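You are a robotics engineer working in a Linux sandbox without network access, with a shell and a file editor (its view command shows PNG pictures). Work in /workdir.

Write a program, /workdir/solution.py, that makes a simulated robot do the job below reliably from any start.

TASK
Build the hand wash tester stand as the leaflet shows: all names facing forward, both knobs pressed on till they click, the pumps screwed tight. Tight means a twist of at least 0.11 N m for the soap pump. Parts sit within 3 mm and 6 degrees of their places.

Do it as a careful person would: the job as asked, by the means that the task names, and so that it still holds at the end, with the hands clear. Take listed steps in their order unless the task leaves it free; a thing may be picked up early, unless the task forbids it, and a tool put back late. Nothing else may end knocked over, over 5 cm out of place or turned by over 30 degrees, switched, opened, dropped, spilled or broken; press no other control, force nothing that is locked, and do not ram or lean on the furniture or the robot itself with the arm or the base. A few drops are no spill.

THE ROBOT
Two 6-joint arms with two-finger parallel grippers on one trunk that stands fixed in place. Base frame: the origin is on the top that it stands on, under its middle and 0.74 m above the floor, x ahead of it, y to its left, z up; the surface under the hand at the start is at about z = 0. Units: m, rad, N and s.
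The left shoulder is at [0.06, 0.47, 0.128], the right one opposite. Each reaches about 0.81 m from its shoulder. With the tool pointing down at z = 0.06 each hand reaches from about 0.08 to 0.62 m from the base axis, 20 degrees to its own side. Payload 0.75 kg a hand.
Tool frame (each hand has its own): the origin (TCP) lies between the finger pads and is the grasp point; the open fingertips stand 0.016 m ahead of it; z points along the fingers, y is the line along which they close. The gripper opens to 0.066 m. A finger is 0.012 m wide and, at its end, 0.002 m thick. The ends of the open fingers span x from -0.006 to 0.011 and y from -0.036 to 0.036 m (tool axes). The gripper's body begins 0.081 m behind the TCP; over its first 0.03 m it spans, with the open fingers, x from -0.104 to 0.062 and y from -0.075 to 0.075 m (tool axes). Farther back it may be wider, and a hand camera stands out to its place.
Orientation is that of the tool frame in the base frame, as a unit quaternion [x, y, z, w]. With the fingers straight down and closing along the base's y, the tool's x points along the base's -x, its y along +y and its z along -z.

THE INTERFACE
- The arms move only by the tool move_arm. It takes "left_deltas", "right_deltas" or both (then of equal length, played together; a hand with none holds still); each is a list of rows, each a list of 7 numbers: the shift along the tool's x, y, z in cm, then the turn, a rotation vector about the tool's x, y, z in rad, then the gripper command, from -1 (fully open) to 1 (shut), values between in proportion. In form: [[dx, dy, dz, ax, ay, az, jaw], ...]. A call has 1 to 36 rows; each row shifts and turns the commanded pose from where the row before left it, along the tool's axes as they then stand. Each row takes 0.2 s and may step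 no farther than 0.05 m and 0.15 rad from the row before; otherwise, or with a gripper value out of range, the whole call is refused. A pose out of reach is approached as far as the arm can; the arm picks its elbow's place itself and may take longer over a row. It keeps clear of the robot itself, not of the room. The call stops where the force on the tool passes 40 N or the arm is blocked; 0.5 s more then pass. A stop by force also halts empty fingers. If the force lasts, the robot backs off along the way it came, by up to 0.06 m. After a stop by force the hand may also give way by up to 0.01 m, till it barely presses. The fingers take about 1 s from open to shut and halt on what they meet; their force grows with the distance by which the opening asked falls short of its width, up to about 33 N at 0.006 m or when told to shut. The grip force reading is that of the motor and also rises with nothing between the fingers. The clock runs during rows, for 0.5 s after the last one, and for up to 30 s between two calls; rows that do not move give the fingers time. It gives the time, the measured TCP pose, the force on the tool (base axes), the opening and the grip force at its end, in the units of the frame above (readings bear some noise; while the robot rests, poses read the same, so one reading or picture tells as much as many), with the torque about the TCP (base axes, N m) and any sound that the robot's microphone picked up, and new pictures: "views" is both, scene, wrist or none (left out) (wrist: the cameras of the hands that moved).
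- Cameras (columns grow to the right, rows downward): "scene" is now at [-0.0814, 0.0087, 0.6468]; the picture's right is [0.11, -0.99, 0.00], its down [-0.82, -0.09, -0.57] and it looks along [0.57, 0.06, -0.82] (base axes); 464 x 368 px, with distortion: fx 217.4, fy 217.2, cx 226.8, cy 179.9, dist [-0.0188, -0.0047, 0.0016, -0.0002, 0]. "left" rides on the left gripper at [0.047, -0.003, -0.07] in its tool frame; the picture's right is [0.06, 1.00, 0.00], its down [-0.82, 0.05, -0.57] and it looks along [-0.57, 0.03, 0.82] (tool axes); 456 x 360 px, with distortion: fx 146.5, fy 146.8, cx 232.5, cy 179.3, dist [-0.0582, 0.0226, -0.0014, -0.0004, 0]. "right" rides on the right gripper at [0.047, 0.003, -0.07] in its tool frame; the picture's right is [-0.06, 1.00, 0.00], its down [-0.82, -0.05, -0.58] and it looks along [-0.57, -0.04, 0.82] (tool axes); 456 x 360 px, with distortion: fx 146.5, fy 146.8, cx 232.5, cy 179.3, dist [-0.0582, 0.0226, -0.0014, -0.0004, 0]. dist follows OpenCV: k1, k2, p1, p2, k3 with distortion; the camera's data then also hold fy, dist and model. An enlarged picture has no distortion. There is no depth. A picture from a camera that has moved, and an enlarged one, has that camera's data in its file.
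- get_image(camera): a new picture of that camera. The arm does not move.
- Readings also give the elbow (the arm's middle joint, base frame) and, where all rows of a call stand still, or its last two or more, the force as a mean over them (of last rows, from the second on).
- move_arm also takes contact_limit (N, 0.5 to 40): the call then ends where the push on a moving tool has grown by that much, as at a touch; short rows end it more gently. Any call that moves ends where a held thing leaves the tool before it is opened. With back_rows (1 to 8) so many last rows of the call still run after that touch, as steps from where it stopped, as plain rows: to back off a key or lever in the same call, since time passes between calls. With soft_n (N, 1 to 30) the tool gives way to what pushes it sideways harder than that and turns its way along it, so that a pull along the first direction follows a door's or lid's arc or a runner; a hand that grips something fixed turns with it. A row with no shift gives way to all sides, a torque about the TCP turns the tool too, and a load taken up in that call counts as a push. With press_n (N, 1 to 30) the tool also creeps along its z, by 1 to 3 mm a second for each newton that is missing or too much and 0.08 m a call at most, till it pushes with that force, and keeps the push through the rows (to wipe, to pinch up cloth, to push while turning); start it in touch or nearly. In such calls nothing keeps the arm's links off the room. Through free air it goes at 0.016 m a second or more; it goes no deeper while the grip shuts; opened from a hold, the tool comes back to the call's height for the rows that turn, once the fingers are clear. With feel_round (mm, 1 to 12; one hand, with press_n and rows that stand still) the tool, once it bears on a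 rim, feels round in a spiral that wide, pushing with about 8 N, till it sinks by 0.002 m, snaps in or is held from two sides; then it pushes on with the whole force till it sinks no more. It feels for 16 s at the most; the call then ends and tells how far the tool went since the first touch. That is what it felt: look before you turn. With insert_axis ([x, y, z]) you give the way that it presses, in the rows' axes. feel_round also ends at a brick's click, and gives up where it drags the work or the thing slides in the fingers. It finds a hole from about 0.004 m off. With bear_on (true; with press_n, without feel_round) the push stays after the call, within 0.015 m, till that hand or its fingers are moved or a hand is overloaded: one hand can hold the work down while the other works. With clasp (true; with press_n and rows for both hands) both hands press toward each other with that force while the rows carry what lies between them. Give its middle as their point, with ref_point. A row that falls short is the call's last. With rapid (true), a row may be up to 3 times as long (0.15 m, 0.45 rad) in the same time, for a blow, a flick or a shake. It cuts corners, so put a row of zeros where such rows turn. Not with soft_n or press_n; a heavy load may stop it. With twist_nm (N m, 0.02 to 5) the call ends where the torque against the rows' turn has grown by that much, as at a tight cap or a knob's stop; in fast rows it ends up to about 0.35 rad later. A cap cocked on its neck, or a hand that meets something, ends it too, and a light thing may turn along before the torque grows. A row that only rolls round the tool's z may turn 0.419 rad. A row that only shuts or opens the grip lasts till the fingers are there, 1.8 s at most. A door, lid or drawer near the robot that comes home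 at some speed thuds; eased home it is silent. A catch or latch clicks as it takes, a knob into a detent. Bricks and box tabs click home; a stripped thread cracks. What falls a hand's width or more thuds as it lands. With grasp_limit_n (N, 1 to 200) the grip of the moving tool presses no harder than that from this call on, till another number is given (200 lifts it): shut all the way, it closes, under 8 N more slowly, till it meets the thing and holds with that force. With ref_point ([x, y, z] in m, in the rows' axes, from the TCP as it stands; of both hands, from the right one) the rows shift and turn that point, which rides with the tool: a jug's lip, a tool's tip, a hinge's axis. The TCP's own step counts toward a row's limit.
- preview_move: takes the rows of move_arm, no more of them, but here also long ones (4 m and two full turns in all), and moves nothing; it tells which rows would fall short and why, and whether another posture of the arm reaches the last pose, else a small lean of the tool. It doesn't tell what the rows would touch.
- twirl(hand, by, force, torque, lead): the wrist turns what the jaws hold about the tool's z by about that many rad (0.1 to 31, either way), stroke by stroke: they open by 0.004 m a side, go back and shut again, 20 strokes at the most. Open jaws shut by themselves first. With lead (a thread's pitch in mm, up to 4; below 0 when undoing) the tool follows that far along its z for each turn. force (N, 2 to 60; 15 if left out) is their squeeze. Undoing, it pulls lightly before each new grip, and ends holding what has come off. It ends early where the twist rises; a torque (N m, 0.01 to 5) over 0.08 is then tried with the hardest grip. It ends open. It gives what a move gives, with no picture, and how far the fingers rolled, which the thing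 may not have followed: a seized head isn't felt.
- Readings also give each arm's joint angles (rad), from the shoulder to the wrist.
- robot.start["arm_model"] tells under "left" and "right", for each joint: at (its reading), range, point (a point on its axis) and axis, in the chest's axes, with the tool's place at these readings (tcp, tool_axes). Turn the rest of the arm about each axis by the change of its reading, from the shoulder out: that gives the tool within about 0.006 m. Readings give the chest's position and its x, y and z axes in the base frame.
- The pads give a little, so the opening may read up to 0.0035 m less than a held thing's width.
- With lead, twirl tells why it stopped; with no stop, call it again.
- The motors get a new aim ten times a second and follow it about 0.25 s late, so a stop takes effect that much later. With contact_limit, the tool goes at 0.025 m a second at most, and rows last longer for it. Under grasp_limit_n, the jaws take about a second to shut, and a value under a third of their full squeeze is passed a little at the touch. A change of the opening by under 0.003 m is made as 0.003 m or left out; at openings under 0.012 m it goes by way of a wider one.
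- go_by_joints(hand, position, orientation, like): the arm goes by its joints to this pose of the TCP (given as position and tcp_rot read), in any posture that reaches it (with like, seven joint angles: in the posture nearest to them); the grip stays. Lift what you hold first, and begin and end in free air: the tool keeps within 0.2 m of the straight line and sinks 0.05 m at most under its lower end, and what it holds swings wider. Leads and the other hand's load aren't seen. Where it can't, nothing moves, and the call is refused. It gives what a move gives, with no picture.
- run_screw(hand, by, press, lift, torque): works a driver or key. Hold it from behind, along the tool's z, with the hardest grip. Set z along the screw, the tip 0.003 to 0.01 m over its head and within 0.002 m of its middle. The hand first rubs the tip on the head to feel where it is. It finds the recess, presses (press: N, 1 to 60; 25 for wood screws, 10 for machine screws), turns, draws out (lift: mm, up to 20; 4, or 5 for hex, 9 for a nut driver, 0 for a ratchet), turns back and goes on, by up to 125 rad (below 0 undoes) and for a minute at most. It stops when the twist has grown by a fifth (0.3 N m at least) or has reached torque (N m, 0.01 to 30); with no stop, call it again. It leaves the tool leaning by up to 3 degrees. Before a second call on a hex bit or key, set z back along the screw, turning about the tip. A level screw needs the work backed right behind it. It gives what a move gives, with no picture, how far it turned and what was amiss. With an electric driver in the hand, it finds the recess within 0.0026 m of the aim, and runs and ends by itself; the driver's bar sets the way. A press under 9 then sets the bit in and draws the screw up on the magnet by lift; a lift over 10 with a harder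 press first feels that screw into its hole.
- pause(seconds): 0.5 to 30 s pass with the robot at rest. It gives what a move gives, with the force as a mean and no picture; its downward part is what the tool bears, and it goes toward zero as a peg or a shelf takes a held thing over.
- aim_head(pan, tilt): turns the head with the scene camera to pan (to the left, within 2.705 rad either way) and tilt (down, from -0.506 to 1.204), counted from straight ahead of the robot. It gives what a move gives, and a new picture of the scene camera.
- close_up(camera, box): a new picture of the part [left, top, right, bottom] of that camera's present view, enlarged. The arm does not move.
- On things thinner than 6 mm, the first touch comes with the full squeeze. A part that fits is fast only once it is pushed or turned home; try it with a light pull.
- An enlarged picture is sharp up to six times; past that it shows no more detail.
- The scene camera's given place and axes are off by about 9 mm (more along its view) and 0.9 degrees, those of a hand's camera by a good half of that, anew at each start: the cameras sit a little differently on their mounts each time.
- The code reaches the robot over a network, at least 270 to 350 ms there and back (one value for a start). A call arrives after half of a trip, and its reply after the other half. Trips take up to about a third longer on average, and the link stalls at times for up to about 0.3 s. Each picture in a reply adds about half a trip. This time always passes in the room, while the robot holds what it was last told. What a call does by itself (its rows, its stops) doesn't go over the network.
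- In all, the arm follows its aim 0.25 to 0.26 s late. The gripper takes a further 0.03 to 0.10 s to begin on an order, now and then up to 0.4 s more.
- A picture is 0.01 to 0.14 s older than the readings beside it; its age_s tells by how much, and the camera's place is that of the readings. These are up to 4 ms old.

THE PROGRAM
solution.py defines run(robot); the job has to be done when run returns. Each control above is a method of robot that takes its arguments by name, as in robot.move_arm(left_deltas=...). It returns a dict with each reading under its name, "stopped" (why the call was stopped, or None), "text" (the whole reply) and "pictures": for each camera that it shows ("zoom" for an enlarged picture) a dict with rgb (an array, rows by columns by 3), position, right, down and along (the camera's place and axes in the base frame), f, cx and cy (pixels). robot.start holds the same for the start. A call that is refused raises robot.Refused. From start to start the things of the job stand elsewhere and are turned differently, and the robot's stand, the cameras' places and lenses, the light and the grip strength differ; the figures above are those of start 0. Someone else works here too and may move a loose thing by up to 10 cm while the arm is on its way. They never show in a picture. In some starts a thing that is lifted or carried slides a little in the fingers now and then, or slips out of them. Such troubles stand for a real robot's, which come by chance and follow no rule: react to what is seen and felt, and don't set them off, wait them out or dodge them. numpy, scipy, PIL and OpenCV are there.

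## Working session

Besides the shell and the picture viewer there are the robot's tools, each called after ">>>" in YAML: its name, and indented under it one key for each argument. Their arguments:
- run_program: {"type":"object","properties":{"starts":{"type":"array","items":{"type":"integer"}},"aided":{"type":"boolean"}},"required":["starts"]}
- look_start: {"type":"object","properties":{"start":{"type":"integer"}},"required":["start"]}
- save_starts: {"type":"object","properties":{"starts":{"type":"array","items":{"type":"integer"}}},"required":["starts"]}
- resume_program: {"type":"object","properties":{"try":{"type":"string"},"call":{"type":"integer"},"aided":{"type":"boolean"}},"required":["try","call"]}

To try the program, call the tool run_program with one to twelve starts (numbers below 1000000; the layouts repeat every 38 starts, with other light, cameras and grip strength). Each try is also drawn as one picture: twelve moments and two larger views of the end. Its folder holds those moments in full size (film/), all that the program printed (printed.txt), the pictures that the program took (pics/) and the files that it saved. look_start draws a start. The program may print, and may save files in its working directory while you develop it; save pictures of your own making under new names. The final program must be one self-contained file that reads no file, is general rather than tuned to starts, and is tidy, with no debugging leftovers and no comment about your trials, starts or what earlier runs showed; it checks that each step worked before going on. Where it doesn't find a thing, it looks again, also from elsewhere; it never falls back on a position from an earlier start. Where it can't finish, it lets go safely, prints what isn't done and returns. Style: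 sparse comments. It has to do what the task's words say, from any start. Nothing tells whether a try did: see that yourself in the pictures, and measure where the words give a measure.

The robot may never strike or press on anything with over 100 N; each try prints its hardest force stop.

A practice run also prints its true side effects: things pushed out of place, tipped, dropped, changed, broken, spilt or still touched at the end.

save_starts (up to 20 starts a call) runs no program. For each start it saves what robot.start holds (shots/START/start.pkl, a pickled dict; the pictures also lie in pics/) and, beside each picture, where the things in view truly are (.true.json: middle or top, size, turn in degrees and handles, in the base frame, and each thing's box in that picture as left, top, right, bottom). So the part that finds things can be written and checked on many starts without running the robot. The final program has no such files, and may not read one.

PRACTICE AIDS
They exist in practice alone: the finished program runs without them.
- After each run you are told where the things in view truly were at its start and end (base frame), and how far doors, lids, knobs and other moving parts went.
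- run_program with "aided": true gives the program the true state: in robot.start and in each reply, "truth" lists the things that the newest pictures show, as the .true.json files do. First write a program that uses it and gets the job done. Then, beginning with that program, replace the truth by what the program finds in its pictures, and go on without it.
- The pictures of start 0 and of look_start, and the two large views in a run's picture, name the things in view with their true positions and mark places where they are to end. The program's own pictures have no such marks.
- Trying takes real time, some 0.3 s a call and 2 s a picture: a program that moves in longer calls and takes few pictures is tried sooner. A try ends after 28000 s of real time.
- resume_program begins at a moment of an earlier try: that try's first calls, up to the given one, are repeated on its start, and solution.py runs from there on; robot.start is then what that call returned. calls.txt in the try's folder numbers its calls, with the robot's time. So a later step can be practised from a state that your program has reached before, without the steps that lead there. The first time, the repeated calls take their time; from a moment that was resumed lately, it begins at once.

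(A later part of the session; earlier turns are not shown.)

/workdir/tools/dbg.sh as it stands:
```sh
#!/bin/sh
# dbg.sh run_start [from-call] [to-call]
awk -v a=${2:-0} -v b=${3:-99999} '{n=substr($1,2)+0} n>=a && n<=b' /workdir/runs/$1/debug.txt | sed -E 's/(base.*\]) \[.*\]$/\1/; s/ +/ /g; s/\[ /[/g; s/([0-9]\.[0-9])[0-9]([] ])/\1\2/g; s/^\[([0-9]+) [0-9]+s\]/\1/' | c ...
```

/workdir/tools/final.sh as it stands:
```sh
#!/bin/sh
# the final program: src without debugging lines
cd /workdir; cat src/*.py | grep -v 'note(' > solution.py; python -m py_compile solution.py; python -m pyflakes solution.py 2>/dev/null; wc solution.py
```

```bash
cd /workdir; tools/final.sh; grep -n "FAILED" runs/034_start140/debug.txt | cut -c1-60; tools/dbg.sh 034_start140 | grep -E "take pump|FAILED pump|measure pump|gripped pump|spot pump" | cut -c1-130 | head -50
```

```text
  2302  13625 109018 solution.py
63:[79 249s] FAILED purple bottle no free way for the left a
68:[89 266s] FAILED purple bottle no free way for the left a
441:[561 1330s] FAILED pump the fingers missed the pump
448:[571 1351s] FAILED pump stopped in row 9 (right hand): t
454:[580 1367s] FAILED pump the pump needs another grasp
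460:[589 1388s] FAILED pump stopped in row 9 (right hand): t
469:[601 1410s] FAILED pump the fingers missed the pump
475:[610 1430s] FAILED pump stopped in row 11 (right hand): 
54 spot pump holder [(0.95, 0), (0.96, 0), (0.59, 0)]
55#12 measure pump holder 1.0 1.0 [-0.4 0.2 0.7 -0.0 -0.0 0.0]
66 spot pump [(0.82, 0), (0.84, 0), (0.75, 0)]
67#24 measure pump 0.866 1.0 [0.1 -0.0 -0.0 -0.0 -0.2 0.1]
67 spot pump [(0.75, 0), (0.74, 0), (0.73, 0)]
68#25 measure pump 0.845 1.0 [0.1 -0.0 -0.0 1.6 -0.6 0.0]
68 spot pump [(0.74, 0), (0.73, 0), (0.7, 0)]
69#26 measure pump 0.868 1.0 [-0.0 0.6 -0.2 -0.4 1.1 -0.8]
69 spot pump [(0.73, 0), (0.7, 0), (0.65, 0)]
70#27 measure pump 0.709 0.959 [-0.0 0.1 0.3 1.2 -0.4 0.4]
391 take pump left [0.1 -0.0 0.0] [-0.3 -0.3 -0.8]
393#164 measure pump 0.867 1.0 [-0.6 1.2 -0.0 2.1 3.1 -0.8]
396 gripped pump 29.2 21.6
471 take pump right [0.0 -0.1 0.0] [-0.5 0.1 -0.8]
473#182 measure pump 0.849 1.0 [1.0 -3.0 -1.7 -3.7 -0.4 0.4]
476 gripped pump 29.2 20.7
556 take pump right [0.1 -0.3 0.0] [-0.0 -0.1 -0.9]
558#202 measure pump 0.911 1.0 [3. -1.0 -0.1 0.2 2. 0.3]
561 gripped pump 0.0 16.6
561 FAILED pump the fingers missed the pump
568#204 measure pump 0.801 1.0 [2.5 4.2 -3.1 -7.8 13.2 1.1]
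568 take pump right [0.5 -0.3 0.0] [0.5 0.4 -0.7]
570#205 measure pump 0.791 1.0 [3.7 1.7 0.6 -0.4 -0.0 -0.0]
571 FAILED pump stopped in row 9 (right hand): the force on the tool changed by as much as was asked; the commanded pose now lies 
578#207 measure pump 0.745 0.995 [-1.5 -8.5 -3.6 15.9 7.4 5.0]
578 take pump right [0.2 -0.3 0.0] [-0.2 0.2 -0.9]
580#208 measure pump 0.784 1.0 [3.2 -1.8 -1.2 -2.8 -14.9 -0.3]
580 FAILED pump the pump needs another grasp
586 take pump right [0.5 -0.3 0.0] [0.3 0.2 -0.9 ]
588#210 measure pump 0.884 1.0 [4.6 0.7 -0.4 -1.1 -0.4 -1.7]
589 FAILED pump stopped in row 9 (right hand): the force on the tool changed by as much as was asked; the commanded pose now lies 
596#212 measure pump 0.653 0.946 [-10.7 8.2 3.2 -14.9 -11. 23.1]
596 take pump right [0.2 -0.3 0.0] [-0.2 0.3 -0.9]
598#213 measure pump 0.805 1.0 [0.8 0.9 0.8 1.6 -6.7 -1.1]
601 gripped pump 0.0 15.8
601 FAILED pump the fingers missed the pump
607 take pump right [0.5 -0.3 0.0] [0.5 0.1 -0.8]
609#215 measure pump 0.877 1.0 [3.2 2.0 1.5 1.3 -1.4 0.3]
610 FAILED pump stopped in row 11 (right hand): the force on the tool changed by as much as was asked; the commanded pose now lies
617#217 measure pump holder 0.6 0.938 [-27.9 0.6 -3.8 0.0 -0.1 -7.1]
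618#218 measure pump 0.147 1.0 [1.0 2.2 -1.9 1.9 5.0 -2.3]
624 spot pump [(0.74, 0), (0.67, 0), (0.73, 1)]
625#219 measure pump 0.795 1.0 [-0.2 0.1 0.1 -0.0 0.1 0.1]
627#220 measure pump 0.944 1.0 [-0.0 0.0 0.0 0.0 0.1 0.0]
627 take pump right [0.2 -0.3 0.0] [-0.3 0.4 -0.8]
629#221 measure pump 0.828 1.0 [-0.1 -0.0 -0.2 -0.6 -0.5 -0.2]
632 gripped pump 28.4 21.3
714 take pump right [0.5 -0.3 0.0] [0.2 -0.1 -0.9]
716#245 measure pump 0.848 1.0 [-0.2 -0.6 0.9 -4.9 0.7 0.0]
719 gripped pump 28.4 21.8
```

```bash
cd /workdir && ls && wc -l src/*.py solution.py
```

```text
__pycache__
bak
exp
pics
runs
shots
solution.py
src
start0
tools
view
   101 src/00_head.py
   212 src/10_shapes.py
   267 src/20_vision.py
   236 src/30_arm.py
   151 src/35_things.py
   140 src/40_room.py
   111 src/50_calibration.py
   438 src/60_search.py
   153 src/70_plan.py
   280 src/80_handling.py
   142 src/85_screwing.py
   101 src/90_job.py
  2302 solution.py
  4634 total
```

```bash
cd /workdir && tools/dbg.sh 034_start140 540 640 | cut -c1-260 | head -120
```

```text
541 at grasp [0.7 -0.1 1.2 -0.0 -0.0 0.1]
542 collar 28.8 [1.1 -0.8 0.9] 2.4 10.031 False
544 rolled 2.2 12.251 [0.8 -1.9 1.0] 0.07
546 >> move_arm {'press_n': 3, 'twist_nm': 0.24, 'ref_point': [0.003, 0.0, 0.0]} stopped in row 15 (left hand): the torque grew by the amount asked.
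547 rolled 0.401 12.652 [0.8 -2.4 1.1] -0.02
548 >> move_arm {'press_n': 3, 'twist_nm': 0.24, 'ref_point': [0.003, 0.0, 0.0]} stopped in row 4 (left hand): the torque grew by the amount asked.
549 rolled 0.029 12.681 [0.6 -2.5 1.1] 0.0
553#199 base 0.893 316 [0.0 -0.7 -0.3 -0.0 0.1 -0.1]
554#200 pump 0.825 0.759 [-0.1 0.1 -0.6 0.3 -0.6 8.7]
556#201 base 0.8 401 [1.0 -1.1 -0.5 0.2 -0.1 0.1]
556 CHECKPOINT 556
556 detour -2.614 13
556 take pump right [0.1 -0.3 0.0] [-0.0 -0.1 -0.9]
558#202 measure pump 0.911 1.0 [3. -1.0 -0.1 0.2 2. 0.3]
559 >> move_arm {'contact_limit': 18} right hand out of reach, approached as far as the arm can: row 6 (row 6: the arm would meet the robot's body; short by 0.007 m and 0.0 rad)
560 >> move_arm {} right hand out of reach, approached as far as the arm can: row 1 (row 1: the arm would meet the robot's body; short by 0.011 m and 0.017 rad)
560 at grasp [0.2 -1.9 22.8 -1.5 0.7 -0.2]
561 gripped pump 0.0 16.6
561 FAILED pump the fingers missed the pump
567#203 base 0.837 416 [-0.1 -0.0 0.2 -0.0 0.0 0.0]
568#204 measure pump 0.801 1.0 [2.5 4.2 -3.1 -7.8 13.2 1.1]
568 CHECKPOINT 568
568 take pump right [0.5 -0.3 0.0] [0.5 0.4 -0.7]
570#205 measure pump 0.791 1.0 [3.7 1.7 0.6 -0.4 -0.0 -0.0]
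571 >> move_arm {'contact_limit': 18} stopped in row 9 (right hand): the force on the tool changed by as much as was asked; the commanded pose now lies on the row's line, as far along as the tool got
571 FAILED pump stopped in row 9 (right hand): the force on the tool changed by as much as was asked; the commanded pose now lies on the row's line, as far along as the tool got
577#206 base 0.847 422 [0.0 0.3 0.1 0.0 0.0 -0.0]
578#207 measure pump 0.745 0.995 [-1.5 -8.5 -3.6 15.9 7.4 5.0]
578 CHECKPOINT 578
578 take pump right [0.2 -0.3 0.0] [-0.2 0.2 -0.9]
580#208 measure pump 0.784 1.0 [3.2 -1.8 -1.2 -2.8 -14.9 -0.3]
580 FAILED pump the pump needs another grasp
586#209 base 0.836 417 [0.0 -0.0 -0.1 -0.0 -0.0 0.0]
586 CHECKPOINT 586
586 take pump right [0.5 -0.3 0.0] [0.3 0.2 -0.9 ]
588#210 measure pump 0.884 1.0 [4.6 0.7 -0.4 -1.1 -0.4 -1.7]
589 >> move_arm {'contact_limit': 18} stopped in row 9 (right hand): the force on the tool changed by as much as was asked; the commanded pose now lies on the row's line, as far along as the tool got
589 FAILED pump stopped in row 9 (right hand): the force on the tool changed by as much as was asked; the commanded pose now lies on the row's line, as far along as the tool got
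595#211 base 0.849 422 [-0.0 0.3 0.2 0.0 0.0 -0.0]
596#212 measure pump 0.653 0.946 [-10.7 8.2 3.2 -14.9 -11. 23.1]
596 CHECKPOINT 596
596 take pump right [0.2 -0.3 0.0] [-0.2 0.3 -0.9]
598#213 measure pump 0.805 1.0 [0.8 0.9 0.8 1.6 -6.7 -1.1]
599 >> move_arm {'contact_limit': 18} right hand out of reach, approached as far as the arm can: row 2 (row 2: the arm would meet the robot's body; short by 0.002 m and 0.0 rad)
600 at grasp [1.4 -13.8 32.3 -0.3 4.5 0.8]
601 gripped pump 0.0 15.8
601 FAILED pump the fingers missed the pump
607#214 base 0.835 416 [0.0 -0.4 -0.2 -0.0 -0.0 0.0]
607 CHECKPOINT 607
607 take pump right [0.5 -0.3 0.0] [0.5 0.1 -0.8]
609#215 measure pump 0.877 1.0 [3.2 2.0 1.5 1.3 -1.4 0.3]
610 >> move_arm {'contact_limit': 18} stopped in row 11 (right hand): the force on the tool changed by as much as was asked; the commanded pose now lies on the row's line, as far along as the tool got
610 FAILED pump stopped in row 11 (right hand): the force on the tool changed by as much as was asked; the commanded pose now lies on the row's line, as far along as the tool got
616#216 base 0.839 417 [-0.0 0.0 -0.1 0.0 -0.0 -0.0]
617#217 measure pump holder 0.6 0.938 [-27.9 0.6 -3.8 0.0 -0.1 -7.1]
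618#218 measure pump 0.147 1.0 [1.0 2.2 -1.9 1.9 5.0 -2.3]
624 spot pump [(0.74, 0), (0.67, 0), (0.73, 1)]
625#219 measure pump 0.795 1.0 [-0.2 0.1 0.1 -0.0 0.1 0.1]
627 decided pump False [0.52, 0.68, 0.6] [539.1 -349.6 15.6] [-0. 1. 0.]
627#220 measure pump 0.944 1.0 [-0.0 0.0 0.0 0.0 0.1 0.0]
627 CHECKPOINT 627
627 take pump right [0.2 -0.3 0.0] [-0.3 0.4 -0.8]
629#221 measure pump 0.828 1.0 [-0.1 -0.0 -0.2 -0.6 -0.5 -0.2]
630 >> move_arm {'contact_limit': 18} right hand out of reach, approached as far as the arm can: row 6 (row 6: the arm would meet the robot's body; short by 0.006 m and 0.0 rad)
631 at grasp [0.7 -1.3 7.2 0.6 0.5 1. ]
632 gripped pump 28.4 21.3
634#222 held pump 0.809 72 [1.9 0.0 0.9 -0.0 -0.0 -0.0]
634 insert -0.0 [0.9 0.2 -0.3]
636#223 held pump 0.652 58 [0.1 -0.0 0.0 0.0 -0.0 0.0]
636#224 base 0.694 109 [-1.0 0.2 -0.4 -0.0 -0.1 0.0]
638#225 held pump 0.652 58 [0.0 0. 0.0 0.0 -0.0 0.0]
638#226 base 0.686 118 [-0.3 0.2 0.2 -0.0 0.0 0.0]
640#227 held pump 0.652 58 [-0. -0.0 0.2 -0.0 0. -0.0]
640#228 base 0.908 119 [0.0 0.2 -0.1 0.0 0.0 0. ]
```

```bash
cd /workdir && cat src/00_head.py src/30_arm.py src/35_things.py
```

```text
"""Builds the hand wash tester stand in the leaflet's order: bottles, tiles, bar, knobs, pumps.

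Things are found by fitting their shapes to the edges in the pictures. The arms are first calibrated against the
base; then each part is taken, lined up by the hand's camera, felt into its place and checked.
"""
import itertools
from contextlib import suppress
from copy import copy
from functools import cached_property, lru_cache

import cv2
import numpy as np
from scipy import ndimage
from scipy.optimize import least_squares
from scipy.spatial import ConvexHull
from scipy.spatial.transform import Rotation

MM = 0.001
DEG = np.pi / 180
X, Y, Z = np.eye(3)
norm = np.linalg.norm
inv = np.linalg.inv


class Failed(Exception):
    """A step did not work out."""


class Lost(Failed):
    def __init__(self, thing):
        super().__init__(f"the {thing.name} isn't where it was")
        thing.lose(thing.middle)


# ---------------------------------------------------------------- geometry

def turn(rotvec):
    return Rotation.from_rotvec(np.reshape(rotvec, (-1, 3))).as_matrix().reshape(np.shape(rotvec) + (3,))


def rotvec(R):
    return Rotation.from_matrix(R.reshape(-1, 3, 3)).as_rotvec().reshape(R.shape[:-1])


def frame(R=np.eye(3), p=(0, 0, 0)):
    R, p = np.asarray(R), np.asarray(p, float)
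    M = np.zeros(np.broadcast_shapes(R.shape[:-2], p.shape[:-1]) + (4, 4))
    M[..., :3, :3], M[..., :3, 3], M[..., 3, 3] = R, p, 1
    return M


def shift(p):
    return frame(p=p)


def spin(axis, angle):
    return frame(turn(np.multiply.outer(angle, axis)))


def carry(M, points):
    return np.asarray(points) @ np.swapaxes(M[..., :3, :3], -1, -2) + (
        M[..., None, :3, 3] if np.ndim(points) > 1 else M[..., :3, 3])


def nudge(M, twist, pivot):
    """M shifted by twist[:3] and turned by twist[3:] about a point, in the outer axes."""
    R = turn(twist[..., 3:])
    return frame(R, twist[..., :3] + pivot - R @ pivot) @ M


def offset(A, B, pivot):
    """The twist that nudges A to B."""
    D = B @ inv(A)
    return np.concatenate([carry(D, pivot) - pivot, rotvec(D[..., :3, :3])], -1)


def unit(v):
    return v / np.maximum(norm(v, axis=-1, keepdims=True), 1e-12)


def wrap(angle):
    return (angle + np.pi) % (2 * np.pi) - np.pi


def heading(v):
    return np.arctan2(v[..., 1], v[..., 0])


def between(a, b):
    return np.arccos(np.clip(np.sum(unit(a) * unit(b), -1), -1, 1))


def circle(n):
    return np.arange(n) * 2 * np.pi / n


def levelled(M):
    """The nearest pose that stands flat on the table."""
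    return shift(M[:3, 3] * [1, 1, 0]) @ spin(Z, np.arctan2(M[1, 0] - M[0, 1], M[0, 0] + M[1, 1]))


# ---------------------------------------------------------------- arms

UPPER, FORE, HAND = np.array([0.06, 0, 0.3]), 0.3, 0.1998
JOINT_LOW = np.array([-2.0, -1.2, 0.4, -2.9, 0.25, -2.97])
JOINT_HIGH = np.array([2.0, 1.17, 2.85, 2.9, 2.12, 2.97])
FRICTION = np.array([6.3, 11, 8.5, 2, 2.5, 6.5]) * 1e-3
YIELD = np.array([4.5, 4, 4, 10, 9, 15]) * 1e-3
OPEN = 0.066
PADS = 0.003 * X


def beads(a, b, r0, r1, n):
    return np.column_stack([np.linspace(a, b, n), np.linspace(r0, r1, n)]) * MM


FINGER_BALLS = np.vstack([beads((x0, 1, 15), (x1, 4.5, 3), 1.5, 4, 4) for x0, x1 in ((0, -2), (8, 8))]
                         + [beads((x0, 6.5, -4), (x1, 17, -52), 5.5, 15, 6) for x0, x1 in ((-3, -15), (8, 16))])
HAND_BALLS = np.vstack([beads((x, -58, -94), (x, 58, -94), 17, 17, 8) for x in (-12, 12)]
                       + [beads((-19, y, -86), (19, y, -86), 8, 8, 3) for y in (-69, 69)]
                       + [beads((55, 0, -85), (40, 0, -88), 20, 16, 2), beads((0, 0, -120), (0, 0, -200), 40, 48, 3),
                          beads((-50, 0, -128), (-105, 0, -122), 30, 38, 3)])
UPPER_BALLS = np.vstack([beads((0, 0, 150), (0, 0, 300), 24, 24, 4), beads((60, 0, 300), (60, 0, 300), 55, 55, 1)])
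FORE_BALLS = beads((0, 0, 60), (0, 0, 250), 38, 42, 4)


def place_balls(M, balls):
    centres = carry(M, balls[:, :3])
    return np.concatenate([centres, np.broadcast_to(balls[:, 3:], centres.shape[:-1] + (1,))], -1)


def hand_balls(opening):
    finger = FINGER_BALLS + [0, opening / 2, 0, 0]
    return np.vstack([finger, finger * [1, -1, 1, 1], HAND_BALLS])


class Link:
    """The connection to the robot: its latest readings, and how many clicks it has heard that no pop has undone."""

    def __init__(self, robot):
        self.robot, self.state, self.clicks = robot, robot.start, 0

    def call(self, name, **arguments):
        try:
            reply = getattr(self.robot, name)(**arguments)
        except self.robot.Refused as refusal:
            raise Failed(f"{name} was refused: {refusal}")
        if "left_position" in reply:
            self.state = reply
        sounds = " ".join(line for line in reply["text"].splitlines() if "heard" in line)
        self.clicks += ("snap" in sounds or "click" in sounds) - ("pop" in sounds)
        return reply


class Camera:
    def __init__(self, link, name):
        self.link, self.name = link, name
        self.wide = View(link.robot.start["pictures"][name])
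        self.error = np.eye(4)

    def eye(self):
        return self.wide.given @ self.error

    def locate(self, view):
        view.pose = view.given @ self.error
        return view

    def shoot(self, points=None, margin=8):
        """A picture, enlarged so that it just holds the given points."""
        if points is None:
            return self.locate(View(self.link.call("get_image", camera=self.name)["pictures"][self.name]))
        size = self.wide.size
        local = carry(inv(self.eye()), points)
        uv = np.clip(local[:, :2] / np.maximum(local[:, 2:], 0.005) * self.wide.focal + self.wide.centre, 0, size)
        low, high = uv.min(0) - margin, uv.max(0) + margin
        half = size * np.clip(max((high - low) / size), 1 / 6, 0.98) / 2
        middle = np.clip((low + high) / 2, half, size - half)
        box = np.round([*(middle - half), *(middle + half)]).astype(int).tolist()
        return self.locate(View(self.link.call("close_up", camera=self.name, box=box)["pictures"]["zoom"]))


class Arm(Camera):
    """One arm and its camera. Joint angles and poses are the true ones, as far as calibration knows them."""

    def __init__(self, link, name):
        super().__init__(link, name)
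        self.side = 1 if name == "left" else -1
        self.shoulder = np.array([0.06, 0.47 * self.side, 0.128])
        self.zero = np.zeros(6)
        self.mount = self.nominal_mount = inv(self.read_pose()) @ self.wide.given
        self.aim = None
        self.jaw = OPEN
        self.bias = np.zeros(6)
        self.held = self.grasp = self.origin = None

    def reading(self, key):
        return self.link.state[f"{self.name}_{key}"]

    def read_pose(self):
        return frame(Rotation.from_quat(self.reading("tcp_rot")).as_matrix(), self.reading("position"))

    @property
    def q(self):
        return self.solve(self.read_pose()) + self.zero

    @property
    def pose(self):
        return self.tool(self.q)

    @property
    def opening(self):
        return self.reading("grip_width")

    def links(self, q):
        q = np.moveaxis(q, -1, 0)
        upper = shift(self.shoulder) @ spin(Z, q[0]) @ spin(Y, q[1])
        fore = upper @ shift(UPPER) @ spin(Y, q[2])
        return upper, fore, fore @ shift(FORE * Z) @ spin(Z, q[3]) @ spin(Y, q[4]) @ spin(Z, q[5]) @ shift(HAND * Z)

    def tool(self, q):
        return self.links(q)[2]

    def solve(self, M):
        wrist = M[..., :3, 3] - HAND * M[..., :3, 2] - self.shoulder
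        a, crank, d = norm(UPPER), np.arctan2(UPPER[0], UPPER[2]), norm(wrist, axis=-1)
        lean = between(wrist, Z) - np.arccos(np.clip((a * a + d * d - FORE ** 2) / (2 * a * d), -1, 1))
        bend = np.pi - np.arccos(np.clip((a * a + FORE ** 2 - d * d) / (2 * a * FORE), -1, 1))
        N = spin(Y, -lean - bend) @ spin(Z, -heading(wrist)) @ M
        return np.stack([heading(wrist), lean - crank, bend + crank, np.arctan2(N[..., 1, 2], N[..., 0, 2]),
                         np.arccos(np.clip(N[..., 2, 2], -1, 1)), np.arctan2(N[..., 2, 1], -N[..., 2, 0])], -1)

    @staticmethod
    def leeway(q):
        return np.minimum(q - JOINT_LOW, JOINT_HIGH - q).min(-1)

    def balls(self, q, opening):
        upper, fore, tool = self.links(q)
        return np.concatenate([place_balls(tool, hand_balls(opening)), place_balls(upper, UPPER_BALLS),
                               place_balls(fore, FORE_BALLS)], -2)

    def sag(self, q):
        """How far the weight of the arm turns the shoulder and the elbow past their commands."""
        upper, fore, tool = self.links(q)
        masses = [(0.8, carry(upper, [0.02, 0, 0.2])), (0.73, carry(fore, 0.185 * Z)), (0.66, carry(tool, -0.1 * Z))]
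        sag = np.zeros(6)
        for joint, link in ((1, upper), (2, fore)):
            moment = sum(np.cross(at - link[:3, 3], -9.81 * mass * Z) for mass, at in masses[joint - 1:])
            sag[joint] = 0.003 * moment @ link[:3, 1]
        return sag

    def eye(self):
        return self.pose @ self.mount

    def locate(self, view):
        view.q = self.solve(view.given @ inv(self.nominal_mount)) + self.zero
        view.tool = self.tool(view.q)
        view.pose = view.tool @ self.mount
        view.fingers = [(solid, inv(self.mount) @ shift(side * self.opening / 2 * Y))
                        for side, finger in FINGERS.items() for solid in finger.solids]
        return view

    def take_over(self):
        """Commands the present pose anew, so that the commanded pose is known."""
        self.aim = self.tool(self.q - self.zero - self.sag(self.q))
        self.link.call("go_by_joints", hand=self.name, position=self.aim[:3, 3].tolist(),
                       orientation=Rotation.from_matrix(self.aim[:3, :3]).as_quat().tolist(),
                       like=self.reading("joint angles"))

    def send(self, aims, **options):
        """Plays commanded poses. A stop is a failure, unless the hand is pressing."""
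        rows, last = [], self.aim
        for aim in aims:
            step = inv(last) @ aim
            n = int(max(norm(step[:3, 3]) / 0.049, norm(rotvec(step[:3, :3])) / 0.149)) + 1
            for i in range(n):
                part = rotvec(step[:3, :3]) / n
                move = turn(-i * part) @ step[:3, 3] / n
                last = last @ frame(turn(part), move)
                rows.append(([*np.round([*move * 100, *part], 7).tolist(), float(1 - 2 * self.jaw / OPEN)], last))
        for first in range(0, len(rows), 36):
            chunk = rows[first:first + 36]
            reply = self.link.call("move_arm", **{f"{self.name}_deltas": [row for row, _ in chunk]}, **options)
            self.aim = chunk[-1][1]
            if reply["stopped"]:
                self.aim = self.read_pose()
                if "press_n" not in options:
                    raise Failed(reply["stopped"])
                break
        return reply

    def command(self, q):
        return q - self.zero - self.sag(q) + self.bias

    def follow(self, path, dwell=1, **options):
        """Moves through joint angles, leading each joint by its sag and its friction."""
        last, aims, way = self.q, [], np.zeros(6)
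        for q in path:
            way = np.clip(way + (q - last) / 0.002, -1, 1)
            aims.append(self.tool(self.command(q) + way * FRICTION))
            last = q
        return self.send(aims + aims[-1:] * dwell + [self.tool(self.command(last))], **options)

    def straight(self, start, goal, step):
        """Joint angles along a straight way of the tool."""
        twist = offset(start, goal, start[:3, 3])
        n = int(max(norm(twist[:3]) / step, norm(twist[3:]) / 0.1)) + 1
        path = self.solve(nudge(start, np.outer(np.arange(1, n + 1) / n, twist), start[:3, 3]))
        jump = np.abs(np.diff(np.vstack([self.solve(start), path]), axis=0)).max()
        if self.leeway(path).min() < min(self.leeway(self.solve(start)), 0) - 0.06 or jump > 1:
            raise Failed(f"the {self.name} hand can't go straight there")
        return path

    def glide(self, *goals, step=0.012, start=None, **options):
        stops = [self.pose if start is None else start, *goals]
        return self.follow(np.vstack([self.straight(a, b, step) for a, b in zip(stops, goals)]), **options)

    def learn(self, goal):
        """Takes up what the last free move missed its goal by."""
        self.bias = np.clip(self.bias + 0.8 * (self.solve(goal) - self.q), -0.025, 0.025)

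    def press(self, force, angles=(0, 0, 0), axis=Z, **options):
        """Pushes straight down while the tool turns through the angles, then lets the push go."""
        reply = self.send(self.aim @ spin(axis, angles), press_n=force, insert_axis=(-self.pose[2, :3]).tolist(), **options)
        self.take_over()
        return reply

    def lean(self, force):
        """Brings the force on the resting tool to this vector, by leading each joint as far as it will yield."""
        jacobian = (self.tool(self.q + 1e-4 * np.eye(6))[:, :3, 3] - self.pose[:3, 3]) / 1e-4
        lead = YIELD * (jacobian @ (self.reading("contact_force") - force))
        self.send(self.tool(self.solve(self.aim) + np.outer([0.25, 0.5, 0.75, 1], lead)))

    def grip(self, opening, **options):
        self.jaw = np.clip(opening, 0, OPEN)
        return self.send([self.aim] * 3, **options)


# ---------------------------------------------------------------- the things of the job

class Kind:
    """A sort of thing. Sizes are in mm.

    grain: size of the features that it is found by; sides: how often it repeats in a turn (0: round);
    tilts: the angles that it can rest at; faces: the turns that change nothing but the place of its name;
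    name_zone: half width, y, lower and upper end of the name.
    """

    def __init__(self, name, shape, tone, grain, sides, tilts=(0,), faces=(np.eye(4),), name_zone=None):
        self.name, self.shape, self.tone, self.grain, self.sides = name, shape, tone, grain, sides
        self.faces, self.name_zone = np.array(faces), name_zone
        self.middle = (shape.corners.min(0) + shape.corners.max(0)) / 2
        self.radius = norm(shape.corners - self.middle, axis=1).max()
        self.rests = [self.resting(spin(X, tilt * DEG)) for tilt in tilts]

    def resting(self, attitude):
        lowest = carry(attitude, self.shape.corners)[:, 2].min()
        return shift(-np.append(carry(attitude, self.middle)[:2], lowest)) @ attitude

    @cached_property
    def tumbles(self):
        """Attitudes that it may end in after a fall."""
        if self.radius > 0.1:
            return [self.resting(spin(Y, a * DEG) @ spin(X, b * DEG)) for a in (0, 7, 14) for b in (-30, 0, 30)]
        turns = circle(8)[:8 // self.sides] if self.sides else [0]
        return [self.resting(spin(X, k * np.pi / 8) @ spin(Z, a)) for k in range(9) for a in (turns if k % 8 else [0])]

    def reach(self, pose):
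        """Its radius as seen from above."""
        return norm((self.shape.corners - self.middle) @ pose[:2, :3].T, axis=1).max()

    def handled(self, holds, depth, standoff, entry, hover, balls):
        """It sinks `entry` into its place, from `hover` above, and is held `depth` ahead of the TCP.

        holds: for each height its diameter, or its widths along x and y. Only the first serves to put it in place.
        """
        self.depth, self.standoff, self.entry, self.hover = np.array([depth, standoff, entry, hover]) * MM
        self.holds, self.balls = np.outer(list(holds), Z) * MM, balls
        self.widths, grasps = np.array([np.resize(width, 3) * MM for width in holds.values()]), []
        for hold, width in zip(self.holds, holds.values()):
            around = circle(4 if np.ndim(width) else 24)
            lean, side, ahead = map(np.ravel, np.meshgrid(circle(36), around, (depth, depth + 3.5)))
            grasps.append(shift((3.5 * X + np.outer(ahead, Z)) * MM) @ spin(Y, np.pi + lean) @ spin(Z, side) @ shift(-hold))
        self.grasps = np.concatenate(grasps)
        return self

    def pinched(self, width, ahead):
        """Adds grasps that close along z, on the rim of the first hold."""
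        self.widths[0, 2] = width * MM
        rim = [shift((3.5 * X + ahead * Z) * MM) @ spin(X, way * np.pi / 2) @ spin(Z, circle(24)) for way in (-1, 1)]
        self.grasps = np.concatenate([self.grasps, np.concatenate(rim) @ shift(-self.holds[0])])
        return self

    def hold(self, grasps):
        """Which of the holds lies between the pads."""
        return norm(carry(grasps, self.holds) - self.depth * Z, axis=-1).argmin(-1)

    def width(self, grasps):
        return self.widths[self.hold(grasps), np.abs(grasps[..., 1, :3]).argmax(-1)]


def cage(half_x, half_y, z0, z1, r, n):
    return np.vstack([beads((x, y, z0), (x, y, z1), r, r, n) for x in (-half_x, half_x) for y in {-half_y, half_y}])


BASE = Kind("base", base_shape(), "wood", 6, 1)
HOLDER = Kind("pump holder", holder_shape(), "wood", 6, 4)
LEAFLET = Kind("leaflet", leaflet_shape(), "white", 15, 1)
BAR_REST = Kind("bar rest", rest_shape(), "wood", 4, 2)
BAR = Kind("bar", bar_shape(), "metal", 4, 2, faces=spin(Z, circle(2))).handled(
    {3.5: (300, 40)}, 10, 55, 17, 40, np.vstack([beads((-144, y, 3.5), (144, y, 3.5), 8, 8, 20) for y in (-13, 13)]))
BAR.rests.insert(0, shift(REST_TOP * MM * Z))
BOTTLE = Kind("bottle", bottle_shape(), None, 5, 4, (0, 90), spin(Z, circle(4)), (13, -21, 38, 62)).handled(
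    {56: (42, 42), 84: 22}, 5, 75, 20, 45,
    np.vstack([cage(12, 12, 11, 60, 13, 5), beads((0, 0, 83), (0, 0, 83), 14, 14, 1)]))
TILE = Kind("tile", tile_shape(), None, 3, 2, (0, 90),
            [flip @ half for flip in (np.eye(4), shift(0.03 * Z) @ spin(Y, np.pi)) for half in spin(Z, circle(2))],
            (11, -6, 18.5, 23.5)).handled(
    {24: (44, 12), 6: (44, 12)}, 9, 50, 12, 35, np.vstack([cage(x, 0, 6, 24, 8, 3) for x in (5, 16)]))
KNOB = Kind("knob", knob_shape(), "black", 3, 0, (0, 90)).handled(
    {10: 20}, 10, 50, 12, 35, beads((0, 0, 9), (0, 0, 9), 13, 13, 1))
PUMP = Kind("pump", pump_shape(), "white", 3, 0, (100, 86), spin(Z, circle(4))).handled(
    {8.5: 30, -32: 4, -54: 4}, 8, 60, 5, 85,
    np.vstack([beads((0, 0, -63), (0, 0, -8), 4, 7, 8), beads((0, 0, 8), (0, 0, 33), 17, 26, 2)])).pinched(17, 23.5)
PARTS = (BOTTLE, TILE, BAR, KNOB, PUMP)


class Thing:
    def __init__(self, kind, colour=None, seat=None):
        self.kind, self.tone, self.name = kind, colour or kind.tone, f"{colour} {kind.name}" if colour else kind.name
        self.seat = seat
        self.pose = self.nozzle = self.lost_at = None
        self.rest = kind.rests[0]
        self.crooked = self.tumbled = self.placed = self.done = self.sought = False
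        self.failures = self.detours = self.aimings = self.wound = self.quality = 0
        self.evidence = np.zeros(len(kind.faces))

    @property
    def shape(self):
        return self.kind.shape if self.nozzle is None else pump_shape(self.nozzle)

    @property
    def middle(self):
        return carry(self.pose, self.kind.middle)

    @property
    def corners(self):
        return carry(self.pose, self.shape.corners)

    @property
    def front_known(self):
        return not self.kind.name_zone or np.diff(np.sort(self.evidence))[-1] >= 1

    @property
    def dropped(self):
        return self.lost_at is not None and self.kind in PARTS

    @property
    def oddness(self):
        """How much better it has to fit in this attitude than in a usual one."""
        return 0.15 * (self.tumbled + (self.kind is KNOB) * (1 - self.pose[2, 2]))

    def adopt(self, trial):
        self.pose, self.rest, self.nozzle = trial.pose, trial.rest, None
        self.crooked, self.tumbled = trial.crooked, trial.tumbled
        self.evidence = -10.0 * ((self.pose @ self.kind.faces)[:, 2, 2] < -0.5) * (not self.dropped)

    def lose(self, where):
        self.pose, self.placed, self.done, self.lost_at = None, False, False, where * [1, 1, 0]

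    def settled(self):
        """Its pose, put back exactly on what it rests on."""
        if self.crooked or self.placed:
            return self.pose
        turned = frame(levelled(self.pose @ inv(self.rest))[:3, :3]) @ self.rest
        return shift((self.middle - carry(turned, self.kind.middle)) * [1, 1, 0]) @ turned


def seat(x, y, z):
    return shift(np.array([x, y, z]) * MM)


def make_things():
    return ([Thing(kind) for kind in (BASE, LEAFLET, HOLDER, BAR_REST)] + [Thing(BAR, seat=seat(0, ROW_Y, BAR_Z))]
            + [Thing(BOTTLE, colour, seat(x, ROW_Y, POCKET_FLOOR)) for colour, x in zip(COLOURS, POCKET_X)]
            + [Thing(TILE, colour, seat(x, SLOT_Y, SLOT_FLOOR)) for colour, x in zip(COLOURS, POCKET_X)]
            + [Thing(KNOB) for _ in POST_X] + [Thing(PUMP) for _ in POCKET_X])
```

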